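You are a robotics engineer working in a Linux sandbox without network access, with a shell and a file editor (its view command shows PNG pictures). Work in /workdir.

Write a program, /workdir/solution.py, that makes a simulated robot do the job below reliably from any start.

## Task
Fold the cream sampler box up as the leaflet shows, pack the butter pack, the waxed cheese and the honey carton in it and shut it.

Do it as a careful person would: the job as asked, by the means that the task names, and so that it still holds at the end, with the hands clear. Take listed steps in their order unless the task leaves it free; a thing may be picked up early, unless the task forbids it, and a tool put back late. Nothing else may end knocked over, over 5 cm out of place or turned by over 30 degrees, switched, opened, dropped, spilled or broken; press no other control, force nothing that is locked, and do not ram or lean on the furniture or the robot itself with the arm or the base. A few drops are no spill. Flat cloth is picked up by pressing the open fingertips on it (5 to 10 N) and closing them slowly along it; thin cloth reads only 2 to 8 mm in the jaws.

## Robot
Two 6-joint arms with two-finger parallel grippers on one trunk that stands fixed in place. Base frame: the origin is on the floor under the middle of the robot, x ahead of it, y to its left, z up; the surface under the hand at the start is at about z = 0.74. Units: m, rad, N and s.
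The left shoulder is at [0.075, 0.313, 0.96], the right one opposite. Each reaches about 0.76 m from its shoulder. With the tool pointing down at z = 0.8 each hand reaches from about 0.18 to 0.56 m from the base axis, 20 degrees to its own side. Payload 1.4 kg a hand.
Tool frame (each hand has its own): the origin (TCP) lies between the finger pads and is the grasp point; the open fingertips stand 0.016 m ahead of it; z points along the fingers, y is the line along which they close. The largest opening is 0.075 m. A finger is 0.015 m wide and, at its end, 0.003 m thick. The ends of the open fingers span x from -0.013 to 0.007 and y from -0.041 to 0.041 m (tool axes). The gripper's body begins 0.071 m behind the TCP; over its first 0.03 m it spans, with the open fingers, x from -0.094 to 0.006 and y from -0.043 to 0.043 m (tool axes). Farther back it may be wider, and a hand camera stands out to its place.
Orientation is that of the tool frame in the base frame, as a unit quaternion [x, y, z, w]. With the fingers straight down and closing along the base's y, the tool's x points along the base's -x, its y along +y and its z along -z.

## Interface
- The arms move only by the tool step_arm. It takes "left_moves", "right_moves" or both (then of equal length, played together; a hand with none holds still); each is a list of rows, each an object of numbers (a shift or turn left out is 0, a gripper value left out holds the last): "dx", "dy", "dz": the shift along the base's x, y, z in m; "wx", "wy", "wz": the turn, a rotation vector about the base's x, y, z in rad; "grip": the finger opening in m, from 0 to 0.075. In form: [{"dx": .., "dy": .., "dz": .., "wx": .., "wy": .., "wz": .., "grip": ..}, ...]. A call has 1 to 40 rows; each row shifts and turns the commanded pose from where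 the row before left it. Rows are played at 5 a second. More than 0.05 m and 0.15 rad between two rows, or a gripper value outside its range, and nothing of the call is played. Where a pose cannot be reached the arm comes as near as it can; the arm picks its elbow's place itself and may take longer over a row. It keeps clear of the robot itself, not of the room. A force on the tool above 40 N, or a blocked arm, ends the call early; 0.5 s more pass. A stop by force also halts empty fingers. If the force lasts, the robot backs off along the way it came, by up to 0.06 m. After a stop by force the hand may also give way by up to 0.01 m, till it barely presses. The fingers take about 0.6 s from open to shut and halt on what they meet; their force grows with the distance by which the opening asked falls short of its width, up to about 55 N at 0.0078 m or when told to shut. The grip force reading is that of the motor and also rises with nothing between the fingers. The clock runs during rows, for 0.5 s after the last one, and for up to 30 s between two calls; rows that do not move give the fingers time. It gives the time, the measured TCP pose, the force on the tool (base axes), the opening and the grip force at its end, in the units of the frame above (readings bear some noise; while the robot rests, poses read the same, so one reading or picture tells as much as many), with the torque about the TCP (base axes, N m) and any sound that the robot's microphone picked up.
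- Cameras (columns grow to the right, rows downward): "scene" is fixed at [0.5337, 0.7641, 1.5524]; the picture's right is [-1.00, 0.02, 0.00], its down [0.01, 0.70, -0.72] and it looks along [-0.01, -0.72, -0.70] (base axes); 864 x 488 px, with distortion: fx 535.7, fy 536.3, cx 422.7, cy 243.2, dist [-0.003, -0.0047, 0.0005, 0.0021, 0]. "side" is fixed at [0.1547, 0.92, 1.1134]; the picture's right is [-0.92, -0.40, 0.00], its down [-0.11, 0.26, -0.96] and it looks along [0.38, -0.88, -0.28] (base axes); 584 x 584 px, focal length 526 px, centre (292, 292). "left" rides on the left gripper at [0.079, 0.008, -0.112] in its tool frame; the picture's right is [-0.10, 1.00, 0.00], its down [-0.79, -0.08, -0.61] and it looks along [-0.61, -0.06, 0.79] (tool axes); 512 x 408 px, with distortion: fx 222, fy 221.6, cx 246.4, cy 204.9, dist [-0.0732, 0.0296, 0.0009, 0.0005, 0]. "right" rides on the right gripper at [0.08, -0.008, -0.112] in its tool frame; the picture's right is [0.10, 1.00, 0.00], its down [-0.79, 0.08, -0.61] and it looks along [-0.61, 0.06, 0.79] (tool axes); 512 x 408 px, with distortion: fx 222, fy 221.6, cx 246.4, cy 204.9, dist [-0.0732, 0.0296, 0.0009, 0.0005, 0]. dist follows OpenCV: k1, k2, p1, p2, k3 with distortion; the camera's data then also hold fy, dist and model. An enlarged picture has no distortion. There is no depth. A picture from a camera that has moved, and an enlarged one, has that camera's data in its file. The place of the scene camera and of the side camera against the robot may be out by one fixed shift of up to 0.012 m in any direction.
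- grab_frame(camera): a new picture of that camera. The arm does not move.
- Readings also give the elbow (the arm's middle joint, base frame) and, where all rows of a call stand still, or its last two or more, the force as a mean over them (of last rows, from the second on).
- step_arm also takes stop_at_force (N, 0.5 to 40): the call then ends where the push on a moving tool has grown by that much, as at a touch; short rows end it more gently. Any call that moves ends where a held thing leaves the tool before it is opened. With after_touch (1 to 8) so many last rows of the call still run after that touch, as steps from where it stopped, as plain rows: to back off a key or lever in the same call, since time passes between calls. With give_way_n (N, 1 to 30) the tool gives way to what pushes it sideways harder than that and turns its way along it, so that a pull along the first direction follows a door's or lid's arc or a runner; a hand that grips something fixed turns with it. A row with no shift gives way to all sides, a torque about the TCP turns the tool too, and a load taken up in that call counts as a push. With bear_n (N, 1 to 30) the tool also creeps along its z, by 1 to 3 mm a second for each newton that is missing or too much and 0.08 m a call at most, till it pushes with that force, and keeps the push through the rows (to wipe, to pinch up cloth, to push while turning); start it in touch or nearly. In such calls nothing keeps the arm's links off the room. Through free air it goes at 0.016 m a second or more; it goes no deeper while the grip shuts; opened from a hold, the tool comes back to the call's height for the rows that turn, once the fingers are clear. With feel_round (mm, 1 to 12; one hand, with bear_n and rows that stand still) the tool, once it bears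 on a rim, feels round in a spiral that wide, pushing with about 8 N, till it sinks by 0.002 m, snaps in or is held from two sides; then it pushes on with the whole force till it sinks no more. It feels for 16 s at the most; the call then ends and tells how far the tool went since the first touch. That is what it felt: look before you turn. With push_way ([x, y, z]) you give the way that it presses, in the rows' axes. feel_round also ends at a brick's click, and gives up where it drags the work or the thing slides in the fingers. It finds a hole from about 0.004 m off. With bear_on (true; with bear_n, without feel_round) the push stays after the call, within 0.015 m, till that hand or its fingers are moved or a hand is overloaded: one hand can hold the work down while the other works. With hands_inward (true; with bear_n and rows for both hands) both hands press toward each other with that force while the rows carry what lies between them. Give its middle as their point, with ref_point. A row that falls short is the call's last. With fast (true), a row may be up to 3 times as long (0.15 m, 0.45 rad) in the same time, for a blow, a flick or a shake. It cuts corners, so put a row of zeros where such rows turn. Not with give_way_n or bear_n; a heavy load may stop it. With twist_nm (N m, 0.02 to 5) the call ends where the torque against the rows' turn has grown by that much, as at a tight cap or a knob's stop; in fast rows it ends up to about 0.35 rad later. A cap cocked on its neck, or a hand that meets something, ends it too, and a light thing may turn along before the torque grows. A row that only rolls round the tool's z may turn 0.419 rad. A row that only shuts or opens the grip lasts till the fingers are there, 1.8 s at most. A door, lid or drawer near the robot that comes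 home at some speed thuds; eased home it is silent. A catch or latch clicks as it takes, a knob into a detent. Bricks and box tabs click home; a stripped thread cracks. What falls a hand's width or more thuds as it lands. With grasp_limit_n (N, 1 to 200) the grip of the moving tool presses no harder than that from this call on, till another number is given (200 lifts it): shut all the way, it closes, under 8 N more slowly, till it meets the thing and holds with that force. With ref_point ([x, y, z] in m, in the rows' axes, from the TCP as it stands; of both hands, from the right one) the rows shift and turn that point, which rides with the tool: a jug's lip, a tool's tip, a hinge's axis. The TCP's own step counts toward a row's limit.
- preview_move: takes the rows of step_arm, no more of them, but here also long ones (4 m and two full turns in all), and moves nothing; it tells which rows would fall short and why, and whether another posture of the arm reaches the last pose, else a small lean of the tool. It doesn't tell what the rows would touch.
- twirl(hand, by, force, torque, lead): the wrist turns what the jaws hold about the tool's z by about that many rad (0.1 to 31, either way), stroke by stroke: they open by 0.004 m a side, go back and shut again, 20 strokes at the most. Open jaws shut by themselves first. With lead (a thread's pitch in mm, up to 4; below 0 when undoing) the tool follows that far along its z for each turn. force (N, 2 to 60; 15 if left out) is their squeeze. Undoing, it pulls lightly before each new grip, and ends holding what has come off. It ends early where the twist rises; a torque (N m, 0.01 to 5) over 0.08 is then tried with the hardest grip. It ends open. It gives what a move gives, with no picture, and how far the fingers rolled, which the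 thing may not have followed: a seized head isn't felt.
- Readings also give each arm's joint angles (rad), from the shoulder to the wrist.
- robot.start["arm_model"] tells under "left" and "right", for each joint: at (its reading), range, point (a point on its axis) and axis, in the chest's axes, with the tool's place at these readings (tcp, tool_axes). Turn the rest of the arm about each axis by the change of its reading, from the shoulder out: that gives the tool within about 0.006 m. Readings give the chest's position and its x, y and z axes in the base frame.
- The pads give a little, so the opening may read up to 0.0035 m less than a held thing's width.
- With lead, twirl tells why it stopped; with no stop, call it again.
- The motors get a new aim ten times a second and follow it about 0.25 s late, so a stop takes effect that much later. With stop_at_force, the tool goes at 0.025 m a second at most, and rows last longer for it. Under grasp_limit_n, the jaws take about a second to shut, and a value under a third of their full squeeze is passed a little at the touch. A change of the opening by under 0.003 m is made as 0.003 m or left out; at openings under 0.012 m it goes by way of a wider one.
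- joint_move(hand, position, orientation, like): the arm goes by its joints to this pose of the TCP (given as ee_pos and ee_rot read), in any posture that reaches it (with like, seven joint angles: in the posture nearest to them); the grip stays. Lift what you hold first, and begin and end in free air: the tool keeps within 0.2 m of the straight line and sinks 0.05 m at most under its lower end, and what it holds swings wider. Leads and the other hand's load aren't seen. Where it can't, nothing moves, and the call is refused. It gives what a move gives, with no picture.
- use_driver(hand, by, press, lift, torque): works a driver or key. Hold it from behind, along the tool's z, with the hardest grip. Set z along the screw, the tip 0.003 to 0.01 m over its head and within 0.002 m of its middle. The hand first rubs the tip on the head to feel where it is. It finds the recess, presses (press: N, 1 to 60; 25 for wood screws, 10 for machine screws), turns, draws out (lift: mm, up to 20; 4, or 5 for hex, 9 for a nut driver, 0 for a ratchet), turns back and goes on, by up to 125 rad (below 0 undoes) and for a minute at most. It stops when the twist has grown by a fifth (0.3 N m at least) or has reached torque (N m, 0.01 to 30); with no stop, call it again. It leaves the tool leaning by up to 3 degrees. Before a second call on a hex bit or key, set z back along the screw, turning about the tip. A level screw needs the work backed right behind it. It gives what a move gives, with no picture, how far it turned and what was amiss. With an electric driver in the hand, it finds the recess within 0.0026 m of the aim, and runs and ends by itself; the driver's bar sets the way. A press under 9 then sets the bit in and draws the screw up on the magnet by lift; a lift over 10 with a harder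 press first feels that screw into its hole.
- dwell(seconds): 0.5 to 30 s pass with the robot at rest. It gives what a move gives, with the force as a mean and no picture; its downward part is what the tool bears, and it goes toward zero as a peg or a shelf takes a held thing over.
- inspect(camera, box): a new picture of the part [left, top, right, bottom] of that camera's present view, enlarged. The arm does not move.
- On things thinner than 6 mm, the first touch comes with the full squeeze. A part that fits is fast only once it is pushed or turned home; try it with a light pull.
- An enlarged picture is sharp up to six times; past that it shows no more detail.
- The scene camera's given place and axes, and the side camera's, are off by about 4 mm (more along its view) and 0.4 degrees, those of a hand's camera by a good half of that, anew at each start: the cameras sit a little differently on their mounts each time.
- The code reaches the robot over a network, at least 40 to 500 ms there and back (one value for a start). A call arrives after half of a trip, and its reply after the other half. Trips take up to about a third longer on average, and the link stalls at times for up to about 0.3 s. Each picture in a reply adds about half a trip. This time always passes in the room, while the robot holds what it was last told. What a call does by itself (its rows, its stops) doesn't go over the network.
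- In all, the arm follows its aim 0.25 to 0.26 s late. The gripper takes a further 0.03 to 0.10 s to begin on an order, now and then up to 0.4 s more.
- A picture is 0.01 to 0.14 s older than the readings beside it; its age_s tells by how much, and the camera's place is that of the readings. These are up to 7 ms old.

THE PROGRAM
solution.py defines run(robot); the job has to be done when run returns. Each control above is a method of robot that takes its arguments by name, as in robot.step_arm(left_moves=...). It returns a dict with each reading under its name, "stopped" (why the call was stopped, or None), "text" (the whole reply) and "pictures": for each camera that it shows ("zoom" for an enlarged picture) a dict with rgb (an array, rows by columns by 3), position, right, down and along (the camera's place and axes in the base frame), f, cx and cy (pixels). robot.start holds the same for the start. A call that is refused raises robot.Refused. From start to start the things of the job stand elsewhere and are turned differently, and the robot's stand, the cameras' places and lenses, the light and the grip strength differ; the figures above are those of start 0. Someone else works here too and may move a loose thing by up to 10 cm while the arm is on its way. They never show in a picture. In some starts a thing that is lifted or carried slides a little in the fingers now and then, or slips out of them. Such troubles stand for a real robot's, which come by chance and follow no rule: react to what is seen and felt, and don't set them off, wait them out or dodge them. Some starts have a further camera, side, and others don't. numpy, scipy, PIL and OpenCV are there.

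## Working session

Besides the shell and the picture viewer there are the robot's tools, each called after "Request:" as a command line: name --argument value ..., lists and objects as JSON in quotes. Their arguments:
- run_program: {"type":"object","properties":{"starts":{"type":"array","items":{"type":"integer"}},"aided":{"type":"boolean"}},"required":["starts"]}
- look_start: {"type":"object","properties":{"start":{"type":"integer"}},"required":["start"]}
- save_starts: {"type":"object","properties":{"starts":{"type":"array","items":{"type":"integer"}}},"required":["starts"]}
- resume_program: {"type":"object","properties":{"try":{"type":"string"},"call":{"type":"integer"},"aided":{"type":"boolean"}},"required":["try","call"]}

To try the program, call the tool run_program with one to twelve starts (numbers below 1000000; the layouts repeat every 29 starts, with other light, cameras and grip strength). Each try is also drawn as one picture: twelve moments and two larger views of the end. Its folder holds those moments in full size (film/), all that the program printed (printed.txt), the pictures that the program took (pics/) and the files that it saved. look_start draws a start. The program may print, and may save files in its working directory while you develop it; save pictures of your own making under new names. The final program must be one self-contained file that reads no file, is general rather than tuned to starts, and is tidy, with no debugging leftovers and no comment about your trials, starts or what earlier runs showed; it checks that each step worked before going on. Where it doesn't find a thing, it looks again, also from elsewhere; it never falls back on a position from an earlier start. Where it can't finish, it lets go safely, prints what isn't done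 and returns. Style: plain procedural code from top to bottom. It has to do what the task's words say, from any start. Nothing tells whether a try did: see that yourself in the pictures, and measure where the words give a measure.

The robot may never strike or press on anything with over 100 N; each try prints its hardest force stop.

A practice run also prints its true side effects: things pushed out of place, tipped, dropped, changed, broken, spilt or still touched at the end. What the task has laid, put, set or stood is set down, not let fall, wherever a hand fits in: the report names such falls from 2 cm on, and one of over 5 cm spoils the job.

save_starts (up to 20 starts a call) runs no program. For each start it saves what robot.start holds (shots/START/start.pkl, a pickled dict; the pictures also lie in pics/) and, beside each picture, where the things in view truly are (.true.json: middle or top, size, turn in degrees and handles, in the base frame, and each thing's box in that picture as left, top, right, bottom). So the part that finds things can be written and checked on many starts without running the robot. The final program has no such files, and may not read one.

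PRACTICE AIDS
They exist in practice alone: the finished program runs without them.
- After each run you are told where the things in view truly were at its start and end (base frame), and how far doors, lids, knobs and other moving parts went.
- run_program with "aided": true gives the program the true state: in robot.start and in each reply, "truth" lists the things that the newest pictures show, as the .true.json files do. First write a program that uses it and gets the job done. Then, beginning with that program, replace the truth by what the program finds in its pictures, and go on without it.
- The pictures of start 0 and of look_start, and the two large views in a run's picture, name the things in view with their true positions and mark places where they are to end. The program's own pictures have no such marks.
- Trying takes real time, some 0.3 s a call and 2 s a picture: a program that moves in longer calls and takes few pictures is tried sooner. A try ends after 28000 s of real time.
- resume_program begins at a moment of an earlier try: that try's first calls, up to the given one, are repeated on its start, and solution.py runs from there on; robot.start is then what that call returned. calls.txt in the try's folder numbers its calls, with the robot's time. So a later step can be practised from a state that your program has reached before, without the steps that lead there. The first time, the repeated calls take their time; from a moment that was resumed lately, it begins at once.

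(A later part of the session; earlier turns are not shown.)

```bash
cd /workdir; cat v/parts/2_see.py
```

```text
# ---------------------------------------------------------------- the box as a chain of panels

def band(u0, v0, u1, v1):
    return [(u0, -v0), (u1, -v1), (u1, v1), (u0, v0)]


def mirrored(outline, along, side):
    return [(along * u, side * v) for u, v in outline]


def list_panels():
    """For each panel of the blank: its parent, a point of its crease, the way into it, and its outlines."""
    wall = [(-63, 101.5), (63, 101.5), (63, 152), (-63, 152)]
    ear = [(63, 104), (121.3, 104), (121.3, 139.5), (102, 150.1), (63, 150.1)]
    wing = [(124, 97.3), (125.7, 105), (131.8, 114.1), (140.9, 122.1), (155, 131.4), (170, 139.3), (215.8, 139.3),
            (231.8, 97.3)]
    tab = [(-171.5, 39), (-174.5, 40), (-174.5, 71), (-171.5, 72)]
    panels = {'floor': (None, ZERO, U, [band(-66.5, 101.5, 66.5, 101.5)]),
              'front wall': ('floor', -66.5 * U, -U, [band(-66.5, 101.5, -117.5, 101.5)]),
              'wall top': ('front wall', -117.5 * U, -U, [band(-117.5, 98.5, -124.3, 98.5)]),
              'inner wall': ('wall top', -124.3 * U, -U, [band(-124.3, 98.5, -171.5, 95.5), tab, mirrored(tab, 1, -1)]),
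              'back wall': ('floor', 66.5 * U, U, [band(66.5, 101, 117.8, 101)]),
              'lid': ('back wall', 117.8 * U, U, [band(117.8, 97.3, 240, 97.3)]),
              'flap': ('lid', 240 * U, U, [band(240, 92, 281.5, 80)])}
    for name, side in SIGN.items():
        panels[name + ' side'] = ('floor', side * 101.5 * V, side * V, [mirrored(wall, 1, side)])
        panels[name + ' front ear'] = (name + ' side', -63 * U, -U, [mirrored(ear, -1, side)])
        panels[name + ' back ear'] = (name + ' side', 63 * U, U, [mirrored(ear, 1, side)])
        panels[name + ' wing'] = ('lid', side * 97.3 * V, side * V, [mirrored(wing, 1, side)])
    return panels


def list_rim():
    """Points along all outlines in the middle of the card, with their outward directions, panels and outlines."""
    rim = []
    outlines = [(number, np.c_[outline, np.full(len(outline), 1.5)])
                for number, panel in enumerate(PANELS.values()) for outline in panel[3]]
    for piece, (number, corners) in enumerate(outlines):
        for first, second in zip(corners, np.roll(corners, -1, 0)):
            length = np.linalg.norm(second - first)
            outward = np.cross(second - first, UP) / length
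            outward *= np.sign(outward @ (first - corners.mean(0)))
            count = max(int(length / 4), 1)
            rim += [(first + (second - first) * (i + 0.5) / count, outward, number, piece) for i in range(count)]
    points, outward, panel, piece = map(np.array, zip(*rim))
    return Record(points=points, outward=outward, panel=panel, piece=piece, outlines=outlines)


PANELS = list_panels()
CREASES = list(PANELS)[1:]
RIM = list_rim()


def place_panels(box, creases):
    """Turn and shift of each panel in the room; and for each crease a point, its axis and the panels it carries."""
    turns, shifts, hinges = {'floor': yaw(box[2])}, {'floor': np.r_[box[:2], 0]}, {}
    for number, name in enumerate(CREASES, 1):
        parent, point, inward, _ = PANELS[name]
        point, axis = point + 1.5 * UP, np.cross(inward, UP)
        fold = rotation(axis * np.radians(creases[name]))
        turns[name] = turns[parent] @ fold
        shifts[name] = shifts[parent] + turns[parent] @ (point - fold @ point)
        hinges[name] = (turns[parent] @ point + shifts[parent], turns[parent] @ axis, [])
        while name != 'floor':
            hinges[name][2].append(number)
            name = PANELS[name][0]
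    return np.array(list(turns.values())), np.array(list(shifts.values())), hinges


def panel_corners(box, creases):
    turns, shifts, _ = place_panels(box, creases)
    return [corners @ turns[number].T + shifts[number] for number, corners in RIM.outlines]


def box_height():
    return max(40, np.vstack(panel_corners(S.box, S.creases))[:, 2].max())


# ---------------------------------------------------------------- pictures of the hand cameras

APEX = np.array([4.7, 0, 15])
CELL = 3
PLAN_ORIGIN = np.array([0, -630])
PLAN = np.dstack([*np.meshgrid(np.arange(0, 930, CELL), np.arange(-630, 630, CELL)), np.zeros((420, 310))])


def picture(hand):
    """A picture without distortion, its colours scaled by those of the red table, and how the camera sits."""
    shot = S.robot.grab_frame(camera=hand)['pictures'][hand]
    lens = np.array([[shot['f'], 0, shot['cx']], [0, shot.get('fy', shot['f']), shot['cy']], [0, 0, 1]])
    even = np.array([[shot['f'], 0, shot['cx']], [0, shot['f'], shot['cy']], [0, 0, 1]])
    image = cv2.undistort(shot['rgb'], lens, np.array(shot.get('dist', np.zeros(5)), float), None, even)
    red, green, blue = cv2.split(cv2.GaussianBlur(image.astype(np.float32), (0, 0), 0.8) + 1)
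    warm, pale = green / red, blue / green
    reddish = (warm > 0.42) & (warm < 0.68) & (pale > 0.74) & (red > 35)
    if reddish.sum() > 5000:
        S.tint[hand] = (0.56 / np.median(warm[reddish]), 0.875 / np.median(pale[reddish]), np.median(red[reddish]))
    warm, pale, bright = warm * S.tint[hand][0], pale * S.tint[hand][1], red / S.tint[hand][2]
    eye, axes = camera_place(shot)
    turn = axes @ S.mount[hand][1].T
    view = Record(hand=hand, angles=motor_angles(hand, (eye - turn @ S.mount[hand][0], turn)),
                  focal=shot['f'], centre=even[:2, 2], mount=S.mount[hand],
                  green=cv2.GaussianBlur(image[..., 1].astype(np.float32), (0, 0), 0.6),
                  warm=warm, pale=pale, bright=bright,
                  table=(warm > 0.42) & (warm < 0.66) & (pale > 0.76) & (bright > 0.25),
                  card=(warm > 0.76) & (pale > 0.68) & (bright > 0.85))
    view.eye, view.axes = camera_pose(view, S.errors[hand])
    view.apex = find_apex(view)
    return view


def camera_pose(view, errors):
    tcp, turn, _ = tool_pose(view.hand, view.angles, errors)
    return tcp + turn @ (view.mount[0] + errors[18:21]), turn @ rotation(errors[21:24]) @ view.mount[1]


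def look(hand, eye, target, roll=0):
    """Take a picture with the fingertips at `eye` and `target` well in view."""
    back = eye - target
    level = np.linalg.norm(back[:2]) + 1e-6
    turn = lean(np.r_[back[:2], 0] / level, np.degrees(np.arctan2(level, back[2])), yaw(roll) @ DOWN)
    travel(hand, way(eye, turn @ rotation(V * np.radians(9)), 0))
    move(hand, 2 * WAIT)
    return picture(hand)


def project(view, points):
    local = (points - view.eye) @ view.axes
    return view.focal * local[..., :2] / np.maximum(local[..., 2:], 5) + view.centre


def on_level(view, pixels, height=0):
    rays = np.c_[(pixels - view.centre) / view.focal, np.ones(len(pixels))] @ view.axes.T
    return view.eye + rays * (height - view.eye[2]) / np.minimum(rays[:, 2:], -1e-3)


def sample(image, pixels):
    pixels = pixels.astype(np.float32)
    return cv2.remap(image.astype(np.float32), pixels[..., 0], pixels[..., 1], cv2.INTER_LINEAR)


def find_apex(view):
    """The pixel where the shut fingers end, or None where the background hides it."""
    left, top = np.int32(view.focal * apex_direction(view, IDEAL) + view.centre) - (11, 11)
    window = np.s_[top:top + 26, left:left + 23]
    rows, columns = np.nonzero((view.warm[window] > 0.72) & (view.bright[window] < 0.8))
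    if len(rows) < 10 or rows.min() == 0 or np.ptp(columns[rows < rows.min() + 4]) > 9:
        return None
    return np.array([left + columns[rows < rows.min() + 4].mean(), top + rows.min()])


def apex_direction(view, errors):
    local = (APEX - view.mount[0] - errors[18:21]) @ rotation(errors[21:24]) @ view.mount[1]
    return local[:2] / local[2]


def evidence(view):
    """1 where card is seen against the table, -1 where the table itself is seen, and 0 elsewhere."""
    table = cv2.morphologyEx(view.table.astype(np.uint8), cv2.MORPH_OPEN, np.ones((5, 5)))
    inside = np.zeros_like(table)
    if table.any():
        cv2.fillConvexPoly(inside, cv2.convexHull(cv2.findNonZero(table)), 1)
    ahead = on_level(view, np.indices(table.shape)[::-1].reshape(2, -1).T)[:, 0].reshape(table.shape)
    return (view.card & (inside > 0) & (ahead > S.near) & (ahead < S.far)).astype(np.float32) - view.table


def shadow(eye, box, creases):
    """The part of the plan of the table that the box hides from a camera."""
    hidden = np.zeros(PLAN.shape[:2], np.uint8)
    for corners in panel_corners(box, creases):
        spots = eye[:2] + (corners[:, :2] - eye[:2]) * eye[2] / np.maximum(eye[2] - corners[:, 2:], 20)
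        cv2.fillConvexPoly(hidden, np.int32((spots - PLAN_ORIGIN) / CELL * 8), 1, shift=3)
    return hidden


def match_outline(view, plan, headings, scope):
    """For each heading, the place within `scope` of the last one where the box's outline fits best; best first."""
    matches, border = [], scope // CELL
    padded = np.pad(plan, border)
    for heading in headings:
        hidden = shadow(view.eye, np.r_[S.box[:2], heading], S.creases).astype(np.float32)
        pattern = hidden - 0.9 * cv2.GaussianBlur(hidden, (0, 0), 4)
        _, score, _, place = cv2.minMaxLoc(cv2.matchTemplate(padded, pattern, cv2.TM_CCORR))
        matches.append((score, np.r_[S.box[:2] + (np.array(place) - border) * CELL, heading]))
    return [box for _, box in sorted(matches, key=lambda match: -match[0])]


def match_creases(view, plan, loose):
    """Set each loose crease to the angle, near the expected one, that best explains what is hidden."""
    expected = dict(S.creases)
    for name in 2 * list(loose):
        S.creases[name] = max(np.r_[expected[name], 0:125:5], key=lambda angle: (
            plan[shadow(view.eye, S.box, {**S.creases, name: angle}) > 0].sum() - 0.6 * abs(angle - expected[name])))


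def outline_in_picture(view, turns, shifts):
    """The rim points that stand out against the background: panels, places, pixels and outward directions."""
    turn = turns[RIM.panel]
    points = np.einsum('nij,nj->ni', turn, RIM.points) + shifts[RIM.panel]
    outward = np.einsum('nij,nj->ni', turn, RIM.outward)
    face = turn[:, :, 2] * np.sign(np.sum(turn[:, :, 2] * (view.eye - points), 1))[:, None]
    ahead = (points - view.eye) @ view.axes[:, 2] > 40
    covered = np.zeros(view.green.shape, np.uint8)
    faces = project(view, np.array([points + 1.5 * face, points - 1.5 * face]))
    for piece in range(len(RIM.outlines)):
        corners = faces[:, ahead & (RIM.piece == piece)].reshape(-1, 2)
        if len(corners) > 4:
            cv2.fillConvexPoly(covered, cv2.convexHull(np.int32(corners * 8)), 1, shift=3)
    outer = face * np.where(np.sum(outward * (view.eye - points), 1) > 0, -1, 1)[:, None]
    points = points + 1.5 * outer
    pixels = project(view, points)
    along = project(view, points + np.cross(outward, face)) - pixels
    length = np.linalg.norm(along, axis=1) + 1e-9
    normal = along[:, ::-1] * [1, -1] / length[:, None]
    normal *= np.sign(np.sum(normal * (project(view, points + outward + outer) - pixels), 1))[:, None]
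    free = sample(covered, np.array([pixels + 2.5 * normal, pixels + 4 * normal])).max(0) == 0
    keep = ahead & free & (pixels > 3).all(1) & (pixels < np.array(covered.shape[::-1]) - 4).all(1)
    return RIM.panel[keep], points[keep], pixels[keep], normal[keep], np.minimum(length[keep], 1)


def find_edges(view, pixels, normal, scope):
    """How far along each normal the nearest step from card to table lies, and whether there is one."""
    steps = np.arange(-scope - 3, scope + 4)
    line = pixels[:, None] + normal[:, None] * steps[:, None]
    green = sample(view.green, line)
    fall = green[:, 1:-3] - green[:, 3:-1]
    before, peak, after = fall[:, :-2], fall[:, 1:-1], fall[:, 2:]
    edge = ((sample(view.table, line)[:, 6:] > 0.5) & (sample(view.card, line)[:, :-6] > 0.5)
            & (peak >= np.maximum(before, after)) & (peak > 12))
    offset = steps[3:-3] + 0.25 + 0.5 * (before - after) / np.minimum(before - 2 * peak + after, -1e-3)
    nearest = np.arange(len(pixels)), np.argmin(np.where(edge, abs(steps[3:-3]), 1e3), 1)
    return np.where(edge[nearest], offset[nearest], 0), edge[nearest]


def fit_outline(view, seen, box, creases, spread, scopes):
    """Fit the camera's pose, the box's place and its creases to the edges in a picture, each within its spread."""
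    change, fitted = np.zeros(9 + len(CREASES)), Record(**vars(view))
    for scope in scopes:
        fitted.eye, fitted.axes = view.eye + change[:3], rotation(change[3:6]) @ view.axes
        fitted.box = box + change[6:9]
        fitted.creases = {name: creases[name] + more for name, more in zip(CREASES, change[9:])}
        turns, shifts, hinges = place_panels(fitted.box, fitted.creases)
        panel, points, pixels, normal, length = outline_in_picture(fitted, turns, shifts)
        if len(points) < 20:
            return Record(share=0, count=0)
        offset, found = find_edges(view, pixels, normal, scope)
        depth = (points - fitted.eye) @ fitted.axes[:, 2:]
        slope = np.c_[normal * view.focal, -np.sum(normal * (pixels - view.centre), 1)] / depth @ fitted.axes.T
        hinged = [(np.r_[fitted.box[:2], 0], UP, range(len(PANELS)))] + [hinges[name] for name in CREASES]
        jacobian = np.c_[-slope, np.cross(slope, points - fitted.eye), slope[:, :2], np.radians(np.array(
            [np.cross(points - point, slope) @ axis * np.isin(panel, moved) for point, axis, moved in hinged]).T)]
        noise = max(scope / 3, 1)
        weight = found * length / (noise ** 2 + offset ** 2)
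        fitted.information = jacobian.T @ (jacobian * weight[:, None])
        change = change + np.linalg.solve(fitted.information + np.diag(spread ** -2.0),
                                          jacobian.T @ (weight * offset) - change / spread ** 2)
    telling = (abs(sample(seen, np.array([pixels - 3 * normal, pixels + 3 * normal]))) > 0.5).all(0)
    fitted.count = np.sum(found & (abs(offset) < 1.5))
    fitted.share = fitted.count / max(np.sum(telling | found), 1)
    return fitted


def locate_blank(view, headings, scope):
    """The camera's pose against the flat blank, found with the arm's errors still unknown; or None."""
    seen = evidence(view)
    spread = np.r_[[12] * 3, [0.06] * 3, [1e-4] * (3 + len(CREASES))]
    boxes = match_outline(view, sample(seen, project(view, PLAN)), headings, scope)[:5] if scope else [S.box]
    fits = [fit_outline(view, seen, box, S.creases, spread, (40, 40, 30, 30, 20, 20, 12, 12, 8, 6, 4, 3, 3, 3))
            for box in boxes]
    best = max(fits, key=lambda fit: fit.count)
    return best if best.share > 0.85 and best.count > 60 else None


def locate_box(view, loose=()):
    """Take the box's place and its creases from a picture; tell whether it was found."""
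    seen = evidence(view)
    plan = sample(seen, project(view, PLAN))
    before = S.box, dict(S.creases)
    S.box = match_outline(view, plan, S.box[2] + np.arange(-36, 37, 4), 130)[0]
    match_creases(view, plan, loose)
    spread = np.r_[[0.7] * 3, [0.002] * 3, 10, 10, 4, [12 if name in loose else 0.5 + 4 * (S.creases[name] > 8)
                                                       for name in CREASES]]
    fit = fit_outline(view, seen, S.box, S.creases, spread, (12, 12, 8, 8, 6, 4, 3, 3, 3))
    found = fit.share > 0.7 and fit.count > 50
    S.box, S.creases = (fit.box, fit.creases) if found else before
    return found


# ---------------------------------------------------------------- the things to be packed

def block(length, breadth):
    return np.array([(x * length / 2, y * breadth / 2, z) for x in (-1, 1) for y in (-1, 1) for z in (0, 32)])


WHEEL = np.array([radius * swing(U, V, angle) + z * UP for angle in range(0, 360, 15)
                  for radius, z in ((24, 0), (27.5, 8), (27.5, 24), (24, 32))])
# Shape, the width that is gripped, the turn that leaves it alike, the grip force, and its ratio of green to red.
ITEMS = {'butter pack': Record(shape=block(80, 46), width=46, period=180, force=12, warm=(0.8, 1.2)),
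         'waxed cheese': Record(shape=WHEEL, width=55, period=15, force=12, warm=(0, 0.4)),
         'honey carton': Record(shape=block(54, 54), width=54, period=90, force=20, warm=(0.5, 0.86))}


def item_corners(name, place):
    return ITEMS[name].shape @ yaw(place[2]).T + np.r_[place[:2], 0]


def coloured(view, name):
    """The pixels that are as red, or as yellow, as a thing."""
    return (view.warm < 0.4 if name == 'waxed cheese' else (view.warm > 0.42) & (view.pale < 0.68)) & (view.bright > 0.3)


def item_patches(view, name):
    """Outlines, in pixels, of the patches on the table that have a thing's colour and about its size."""
    low, high = ITEMS[name].warm
    _, patches, sizes, _ = cv2.connectedComponentsWithStats(coloured(view, name).astype(np.uint8))
    for number in np.flatnonzero(sizes[1:, cv2.CC_STAT_AREA] > 80) + 1:
        outline = cv2.convexHull(cv2.findNonZero(np.uint8(patches == number)))[:, 0].astype(float)
        ground = on_level(view, outline, 32)
        middle = (ground.min(0) + ground.max(0)) / 2
        tone, area = np.percentile(view.warm[patches == number], 80), cv2.contourArea(np.float32(ground[:, :2]))
        if S.near < middle[0] < 750 and abs(middle[1]) < 620 and low < tone < high and 1200 < area < 9000:
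            yield outline, middle


def locate_item(view, name):
    """Place and heading of a thing that is wholly in view, and by how much its shape misses; or None."""
    directions = np.array([swing(U, V, angle)[:2] for angle in range(0, 360, 15)]).T
    fits = []
    for outline, middle in item_patches(view, name):
        extent = (outline @ directions).max(0) + 0.2
        scale = np.linalg.norm(middle - view.eye) / view.focal
        for heading in range(0, ITEMS[name].period, 45):
            fit = least_squares(lambda place: scale * (
                (project(view, item_corners(name, place)) @ directions).max(0) - extent), np.r_[middle[:2], heading])
            fits.append((fit.x, np.sqrt(np.mean(fit.fun ** 2))))
    return min((fit for fit in fits if fit[1] < 3), key=lambda fit: fit[1], default=None)
```

```bash
cd /workdir; cat v/parts/3_prepare.py v/parts/5_lid.py v/parts/9_run.py
```

```text
# ---------------------------------------------------------------- learning the arms and the table

MIDDLE = 53 * U
ASIDE = {'left': 390, 'right': 335}
# Places of the left fingertips, and the hand's roll, for pictures of the flat blank; the right hand mirrors them.
FIRST_LOOKS = [((310, 80, 280), 0), ((340, 260, 210), 0), ((400, 140, 190), -75), ((310, 150, 160), 35)]
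SECOND_LOOKS = [((340, -20, 90), 0), ((350, 170, 130), 0), ((330, 90, 120), -125), ((420, 130, 110), -20)]


def find_blank():
    """Look for the flat blank all over the table, with either hand."""
    for hand, eye, target in (('left', (310, 80, 280), (410, 0, 0)), ('right', (310, -80, 280), (410, 0, 0)),
                              ('left', (300, 150, 300), (480, 100, 0)), ('right', (300, -150, 300), (480, -100, 0))):
        stand_by(OTHER[hand])
        S.box = np.array([450.0, 0, 0])
        fit = locate_blank(look(hand, np.array(eye), np.array(target)), range(0, 360, 6), 330)
        if fit and fit.count > 120:
            S.box = fit.box
            return
    raise Trouble('the flat box is not to be seen')


def calibrate(rounds):
    """Fit both arms' errors, and the blank's place in each round, to the camera poses seen; give each one's miss."""
    play_of_joints = np.diag(np.r_[[0.6] * 3, [0.002] * 3] ** -2)
    sightings = []
    for number, fits in enumerate(rounds):
        for fit in fits:
            edges = 3 * fit.information[:6, :6] + 1e-6 * np.eye(6)
            weight = np.linalg.cholesky(np.linalg.inv(np.linalg.inv(edges) + np.linalg.inv(play_of_joints))).T
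            sightings.append((number, fit, weight))

    def misses(values):
        errors, boxes = dict(zip(HANDS, USUAL + values[:48].reshape(2, 24) * SPREAD)), values[48:].reshape(-1, 3)
        rows = []
        for number, fit, weight in sightings:
            eye, axes = camera_pose(fit, errors[fit.hand])
            back = yaw(fit.box[2] - boxes[number, 2])
            eye = back @ (eye - np.r_[boxes[number, :2], 0]) + np.r_[fit.box[:2], 0]
            rows.append(weight @ np.r_[eye - fit.eye, rotation_vector(back @ axes @ fit.axes.T)])
        ends = [fit.focal * apex_direction(fit, errors[fit.hand]) + fit.centre - fit.apex
                for _, fit, _ in sightings if fit.apex is not None]
        return np.r_[np.ravel(rows), np.ravel(ends) / 2, values[:48]]

    start = np.r_[np.ravel([(S.errors[hand] - USUAL) / SPREAD for hand in HANDS]),
                  np.ravel([fits[0].box for fits in rounds])]
    result = least_squares(misses, start, method='lm', ftol=1e-4)
    S.errors = dict(zip(HANDS, USUAL + result.x[:48].reshape(2, 24) * SPREAD))
    S.box = result.x[-3:]
    return np.linalg.norm(result.fun[:6 * len(sightings)].reshape(-1, 6), axis=1)


def learn_arms(looks):
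    """Picture the flat blank from several poses of each hand, and learn from that how the arms truly stand."""
    fits = []
    for hand, some in (('left', looks[:2]), ('right', looks), ('left', looks[2:])):
        stand_by(OTHER[hand])
        for eye, roll in some:
            target = np.clip(to_room(MIDDLE), (300, -80, 0), (450, 80, 0))
            view = look(hand, np.array(eye) * (1, SIGN[hand], 1), target, SIGN[hand] * roll)
            fit = locate_blank(view, (), 0) or locate_blank(view, S.box[2] + np.arange(-24, 25, 6), 130)
            fits += [fit] if fit else []
    if min(sum(fit.hand == hand for fit in fits) for hand in HANDS) < 3:
        raise Trouble('the flat box is not seen well enough')
    errors = S.errors
    if calibrate(S.rounds + [fits]).max() > 7:
        S.errors = errors
        raise Trouble('the pictures of the flat box do not agree')
    S.rounds.append(fits)
    for hand in HANDS:
        aim_at_motors(hand, S.aim[hand].angles, 0)


def map_table():
    """Find where the table is, how near its edge comes and where the room on it ends."""
    views = [look_aside(hand) for hand in HANDS] + S.rounds[0]
    S.free = np.zeros(PLAN.shape[:2], np.uint8)
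    for view in views:
        view.eye, view.axes = camera_pose(view, S.errors[view.hand])
        S.free |= (sample(view.table, project(view, PLAN)) > 0.9) & (np.linalg.norm(PLAN - view.eye, axis=2) < 700)
    S.free = cv2.morphologyEx(S.free, cv2.MORPH_OPEN, np.ones((5, 5)))
    ahead = PLAN[0, :, 0]
    S.near = ahead[np.argmax(S.free.sum(0) > 60)]
    for name in ITEMS:
        places = [place for place in (locate_item(view, name) for view in views) if place]
        S.items[name] = min(places, key=lambda place: place[1])[0] if places else search_item(name)
        cv2.circle(S.free, np.int32((S.items[name][:2] - PLAN_ORIGIN) / CELL), 75 // CELL, 1, -1)
    S.free |= cv2.dilate(shadow(1e5 * UP, S.box, S.creases), np.ones((9, 9)))
    blocked = (S.free[abs(PLAN[:, 0, 1]) < 250] == 0).sum(0) > 12
    S.far = ahead[np.argmax((blocked & (ahead > 550)) | (ahead > 850))]


def survey():
    find_blank()
    learn_arms(FIRST_LOOKS)
    map_table()


# ---------------------------------------------------------------- handling the things

def look_aside(hand, side=320):
    stand_by(OTHER[hand])
    return look(hand, np.array([300, SIGN[hand] * min(side, 380), 290]), np.array([400, SIGN[hand] * side, 0]))


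def search_item(name):
    """Look over the table from one place after another until a thing is found."""
    for side in (320, 150, 450, 0):
        for hand in HANDS:
            place = locate_item(look_aside(hand, side), name)
            if place:
                return place[0]
    raise Trouble(f'the {name} is not to be seen')


def hand_for(place):
    return min(HANDS, key=lambda hand: np.linalg.norm(place[:2] - S.arm[hand].points[0, :2]))


def watch_item(name):
    """Find a thing anew from just above it; give the hand that is over it."""
    for _ in range(3):
        hand, target = hand_for(S.items[name]), np.r_[S.items[name][:2], 0]
        stand_by(OTHER[hand])
        eye = np.r_[np.clip(target[0], 280, 440), SIGN[hand] * max(SIGN[hand] * target[1], 0), box_height() + 100]
        place = locate_item(look(hand, eye, target), name)
        moved = not place or np.linalg.norm(place[0][:2] - target[:2]) > 25
        S.items[name] = place[0] if place else search_item(name)
        if not moved:
            return hand
    raise Trouble(f'the {name} is not seen clearly')


def grip_cost(hand, name, heading):
    """How ill a heading of the hand suits a thing: the reach it lacks, and how near a finger comes to others."""
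    middle = np.r_[S.items[name][:2], 0]
    cost = out_of_reach(hand, middle + 10 * UP, yaw(heading) @ DOWN) + abs(heading) / 30
    for neighbour in ITEMS.keys() - {name}:
        outline = cv2.convexHull(np.float32(item_corners(neighbour, S.items[neighbour])[:, :2]))
        for side in (-42, 42):
            finger = middle + yaw(heading) @ (5, side, 0)
            cost += 3 * max(0, 14 + cv2.pointPolygonTest(outline, tuple(finger[:2]), True))
    return cost


def grip_headings(name):
    period = ITEMS[name].period
    return [heading for heading in wrap(S.items[name][2], period) + period * np.arange(-10, 11) if abs(heading) < 150]


def pick_up(hand, name, heading):
    """Grip a thing with the hand at a heading; give the hand's true turn."""
    item, point = ITEMS[name], np.r_[S.items[name][:2], 10]
    travel(hand, way(point + 55 * UP, yaw(heading) @ DOWN, 75))
    move(hand, [way(point)] + WAIT, step=12)
    turn = tool_pose(hand, S.aim[hand].angles, S.errors[hand])[1]
    move(hand, [way(turn=turn, grip=0)] + 5 * WAIT, grasp_limit_n=item.force)
    if abs(width(hand) - item.width) > 6:
        raise Trouble(f'the {name} is not in the fingers')
    S.carrying = True
    return turn


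def put_down(hand, name):
    """Open the fingers off a thing that stands where the hand is, and rise."""
    if abs(width(hand) - ITEMS[name].width) > 6:
        raise Trouble(f'the {name} has slipped out')
    S.carrying, aim = False, S.aim[hand]
    point = aim.tcp + aim.turn @ TIP
    move(hand, [way(grip=min(width(hand) + 16, 75))] + 3 * WAIT + [way(point + 70 * UP)], step=15, grasp_limit_n=200)
    S.items[name] = np.r_[point[:2], np.degrees(np.arctan2(-aim.turn[0, 1], aim.turn[1, 1]))]


def parking_place(name, hand):
    """The nearest spot beside the work that is bare table and clear of the other things."""
    room = cv2.distanceTransform(S.free, cv2.DIST_L2, 5) * CELL
    side, ahead = SIGN[hand] * PLAN[..., 1], PLAN[..., 0]
    cost = (np.maximum(side - ASIDE[hand] - 30, 4 * (ASIDE[hand] + 30 - side)) + 4 * np.maximum(0, 45 - room)
            + 0.1 * np.linalg.norm(PLAN[..., :2] - S.items[name][:2], axis=2) + np.maximum(0, abs(ahead - 385) - 95))
    for neighbour in ITEMS.keys() - {name}:
        cost += 3 * np.maximum(0, 115 - np.linalg.norm(PLAN[..., :2] - S.items[neighbour][:2], axis=2))
    return PLAN[np.unravel_index(cost.argmin(), cost.shape)]


def park(name):
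    """Set a thing down beside the work, square to the table."""
    hand = watch_item(name)
    heading = min(grip_headings(name), key=lambda angle: grip_cost(hand, name, angle))
    start, end = np.r_[S.items[name][:2], 10], parking_place(name, hand) + 10 * UP
    turn = pick_up(hand, name, heading)
    line = np.linspace(start, end, 20)[:, :2]
    crowded = any(np.linalg.norm(line - S.items[other][:2], axis=1).min() < 95 for other in ITEMS.keys() - {name})
    lift = (42 if crowded else 10) * UP
    move(hand, [way(start + lift), way(end + lift, yaw(-heading) @ turn)], step=20)
    move(hand, [way(end + 8 * UP), way(end, push=-UP)] + WAIT, step=6)
    put_down(hand, name)


def in_the_way(name):
    place = S.items[name]
    hand = hand_for(place)
    return (SIGN[hand] * place[1] < ASIDE[hand]
            or min(out_of_reach(hand, np.r_[place[:2], 10], yaw(angle) @ DOWN) for angle in grip_headings(name)) > 2)


def clear_table():
    """Move the things out of the room that folding and turning the box takes, the outermost first."""
    for name in sorted(ITEMS, key=lambda name: -abs(S.items[name][1])):
        if in_the_way(name):
            park(name)


# ---------------------------------------------------------------- moving the box

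def watch_box(hand, loose=(), target=MIDDLE, height=250):
    """Find the box, and the angles of its loose creases, from above; failing that, from other places."""
    if S.watched is S.reading:
        return
    for hand, side, rise in ((hand, 50, 0), (OTHER[hand], 70, 30), (hand, 170, 40), (OTHER[hand], 170, 40)):
        stand_by(OTHER[hand])
        middle = to_room(target)
        eye = np.array([np.clip(middle[0] - 20, 300, 370), middle[1] + SIGN[hand] * side, height + rise])
        view = look(hand, eye, middle)
        if locate_box(view, loose):
            S.watched = S.reading
            return view
    raise Trouble('the box is not to be seen')


def lengthwise():
    """The box's place with the lid pointing away from the robot and the floor on the table."""
    return np.array([max(min(330, S.far - 320), S.near + 55, 275), 0, 0])


def drag_blank(shift, angle):
    """Press two fingertips on the flat blank, far apart and over the table, shift its middle and turn it about that."""
    middle, force = to_room(MIDDLE), 6
    card = cv2.morphologyEx(shadow(1e5 * UP, S.box, S.creases), cv2.MORPH_CLOSE, np.ones((3, 3)))
    spots = PLAN[cv2.erode(card, np.ones((11, 11))) > 0]

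    def carried(points, part):
        return middle + part * shift + (points - middle) @ yaw(part * angle).T + 3 * UP

    strokes = {}
    for hand in HANDS:
        cost = np.linalg.norm(carried(spots, 0.5) - carried(middle, 0.5) - SIGN[hand] * 165 * V, axis=1)
        for place in (carried(spots, 0), carried(spots, 1)):
            cost += 5 * np.maximum(0, max(S.near + 20, 260) - place[:, 0])
            cost += 2 * np.maximum(0, np.linalg.norm((place - S.arm[hand].points[0])[:, :2], axis=1) - 470)
        spot = spots[cost.argmin()]
        strokes[hand] = []
        for part in np.linspace(0, 1, 9):
            ahead = carried(spot, part + 0.01) - carried(spot, part)
            strokes[hand].append(way(carried(spot, part), push=force * (0.6 * ahead / np.linalg.norm(ahead) - UP)))
        travel(hand, way(carried(spot, 0) + 15 * UP, lean(SIGN[hand] * V, 10, DOWN), 0))
    move('left', *([way(strokes[hand][0].point, push=-force * UP)] for hand in HANDS), step=5)
    move('left', *(strokes[hand] + 2 * WAIT for hand in HANDS), step=14)
    move('left', *([way(push=-force * UP), way(push=ZERO), way(strokes[hand][-1].point + 50 * UP)] for hand in HANDS))
    S.box = np.r_[(middle + shift - yaw(S.box[2] + angle) @ MIDDLE)[:2], S.box[2] + angle]


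def square_blank():
    """Slide the flat blank, stroke by stroke, until it lies lengthwise before the robot."""
    for _ in range(12):
        watch_box('left')
        shift, angle = np.r_[lengthwise()[:2], 0] + MIDDLE - to_room(MIDDLE), -wrap(S.box[2])
        if np.linalg.norm(shift) < 12 and abs(angle) < 4:
            return
        drag_blank(shift, np.clip(angle, -55, 55) if np.linalg.norm(shift) < 70 or abs(angle) < 25 else 0)
    raise Trouble('the flat box does not come to its place')


# ---------------------------------------------------------------- folding the lid

BACK = np.array([66.5, 0, 1.5])
GRIP_ON_FRONT = np.array([-63.0, 0, 35])


def on_lid(wall, lid, reach, outside=0):
    """A point on the lid, for the angles of the back wall and of the lid."""
    return (BACK + 51.3 * swing(U, UP, wall) + reach * swing(U, UP, wall + lid)
            + outside * swing(U, UP, wall + lid - 90))


def lid_turn(angle):
    return lean(U, angle, across(U))


def grip_front_wall():
    stand_by('left')
    travel('right', at(GRIP_ON_FRONT + 40 * UP, lid_turn(0), 36))
    move('right', [at(GRIP_ON_FRONT)], step=15)
    pinch('right', 'front wall', 5, 13)


def raise_back():
    """Lift the box to get a finger under the lid, and raise back wall and lid, which then stay off the table."""
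    watch_box('right', ['back wall'])
    if S.creases['back wall'] + S.creases['lid'] > 9:
        return
    grip_front_wall()
    travel('left', at(305 * U + 60 * UP, lid_turn(48), 0))
    move('right', [at(GRIP_ON_FRONT + 14 * UP, lid_turn(-7), push=UP)] + WAIT)
    move('left', [at(302 * U + 8 * UP), at(260 * U + 8 * UP)], step=15)

    def under(angle):
        return at(on_lid(angle, 0, 142), lid_turn(np.interp(angle, (10, 60), (50, 60))), push=swing(UP, -U, angle))

    move('left', [under(5), under(10)], [at(GRIP_ON_FRONT, lid_turn(0), push=ZERO), at(push=-6 * UP)])
    move('left', [under(angle) for angle in range(15, 61, 5)] + 3 * WAIT)
    move('left', [under(angle) for angle in range(60, 11, -8)] + [at(312 * U + 40 * UP, push=ZERO)], [at(push=ZERO)])
    move('right', [at(grip=36)] + 2 * WAIT + [at(GRIP_ON_FRONT + 60 * UP)])
    expect('left', {'back wall': 16}, 8)


def fold_rim(hand, name, hinge, out, held, tilt, stroke, rest):
    """Slip a finger under a wing or the flap, pin the lid to the table with the other hand, and sweep it over."""
    other, level = OTHER[hand], across(out)
< truncated lines 319-412 >
...40)])


def tuck_flap():
    """Bear the lid down by its flap and, with the left hand set behind the box, push the flap in past the front wall."""
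    move('right', [astride_flap(*place) for place in ((19, 52, 28), (28, 60, 28, 0, 1.5), (38, 62, 28, 0.2, 1.7),
                                                      (47, 64, 28, 0.3, 1.7))] + WAIT, step=10)
    move('left', [at(125 * U + 120 * UP, push=ZERO), at(150 * U + 30 * UP, lid_turn(38), 70, finger=U),
                  at(138 * U + 10 * UP, finger=U)], step=20)
    move('left', [at(122 * U + 6 * UP, finger=U), at(122 * U, push=-3 * UP, finger=U), at(push=-15 * UP)], step=7)
    for stage in (((54, 78, 27, 1.5, 2.3), (60, 92, 27, 2.8, 3)), ((65, 106, 25, 3.8, 3),), ((70, 108, 23, 4.3, 3.5),),
                  ((76, 104, 18, 4.3, 4),), ((82, 98, 10, 2.5, 5),), ((90, 90, 0, 0, 8), (90, 90, 0, 0, 14))):
        move('right', [astride_flap(*place) for place in stage] + WAIT, step=8, ramp=1.5)
    move('right', [at(push=ZERO), at(-35 * U + 125 * UP)], step=20, ramp=8)


def press_lid():
    move('right', [at(-35 * U + 120 * UP, lid_turn(-10), 0)] + 2 * WAIT + [at(-35 * U + 85 * UP)])
    move('right', [at(-40 * U + 55 * UP, push=-4 * UP), at(push=-6 * UP)] + 2 * WAIT, step=8)
    move('right', [at(push=ZERO), at(-60 * U + 130 * UP), at(-140 * U + 220 * UP)], step=20)
    move('left', [at(135 * U, finger=U), at(push=ZERO), at(160 * U + 30 * UP, finger=U), at(280 * U + 200 * UP)], ramp=8)


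def shut():
    """Shut the lid with its flap inside the front wall, and see that it stays shut."""
    watch_box('right', ['back wall', 'lid'])
    stand_lid_up()
    tuck_flap()
    press_lid()
    call('dwell', seconds=5)
    expect('left', {'back wall': 90, 'lid': 90}, 10)


# ---------------------------------------------------------------- the job

def begin(robot):
    S.robot, S.reading, S.heard = robot, robot.start, ''
    S.watched, S.carrying = None, False
    S.arm = {hand: read_arm_model(hand) for hand in HANDS}
    S.mount = {hand: read_mount(hand) for hand in HANDS}
    S.errors = {hand: USUAL for hand in HANDS}
    S.tint = {hand: (1, 1, 120) for hand in HANDS}
    S.aim, S.items, S.rounds = {}, {}, []
    S.box, S.creases = np.array([450.0, 0, 0]), dict.fromkeys(CREASES, 0.0)
    S.near, S.far = 0, 900
    for hand in HANDS:
        aim_at_motors(hand, motor_angles(hand), width(hand))


def attempt(step, *arguments):
    """Do a step; where it goes wrong, let go and do it anew. Tell whether it was done."""
    for _ in range(4):
        try:
            step(*arguments)
            return True
        except (Trouble, S.robot.Refused) as trouble:
            print(f'{step.__name__}: {trouble}')
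            let_go()
    return False


STEPS = [('finding the box and the things', survey),
         ('making room', clear_table),
         ('laying the box square', square_blank),
         ('measuring the box', learn_arms, SECOND_LOOKS),
         ('the right side', fold_side, 'right'),
         ('the left side', fold_side, 'left'),
         ('the right back ear', fold_back_ear, 'right'),
         ('the left back ear', fold_back_ear, 'left'),
         ('turning the box', turn_box, CROSSWISE),
         ('the left front ear', fold_front_ear, 'left'),
         ('the right front ear', fold_front_ear, 'right'),
         ('the front wall', fold_front),
         ('the back wall', raise_back),
         ('the flap', fold_flap),
         ('turning the box back', lambda: turn_box(lengthwise())),
         ('the left wing', fold_wing, 'left'),
         ('the right wing', fold_wing, 'right'),
         ('turning the box for packing', turn_box, CROSSWISE),
         *((f'packing the {name}', pack, name) for name in SLOTS),
         ('shutting the box', shut)]


def run(robot):
    begin(robot)
    let_go()
    for number, (_, *step) in enumerate(STEPS):
        if not attempt(*step):
            print('Not done:', ', '.join(name for name, *_ in STEPS[number:]))
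            return
    print('The box is folded, packed and shut.')
```

```bash
cd /workdir; ls runs/075_start1 runs/076_start1; for r in 075 076; do grep -n "^31[678]" runs/${r}_start1/calls.txt | cut -c1-1500; done
```

```text
runs/075_start1:
calls.txt
ck_402.pkl
film
film.png
log.txt
pics
printed.txt
solution.py
trace.txt

runs/076_start1:
calls.txt
ck_389.pkl
film
film.png
log.txt
pics
printed.txt
solution.py
trace.txt
316:316 710.1 s step_arm
317:317 711.5 s step_arm
318:318 715.4 s step_arm
316:316 710.3 s step_arm
317:317 711.8 s step_arm
318:318 715.6 s step_arm
```

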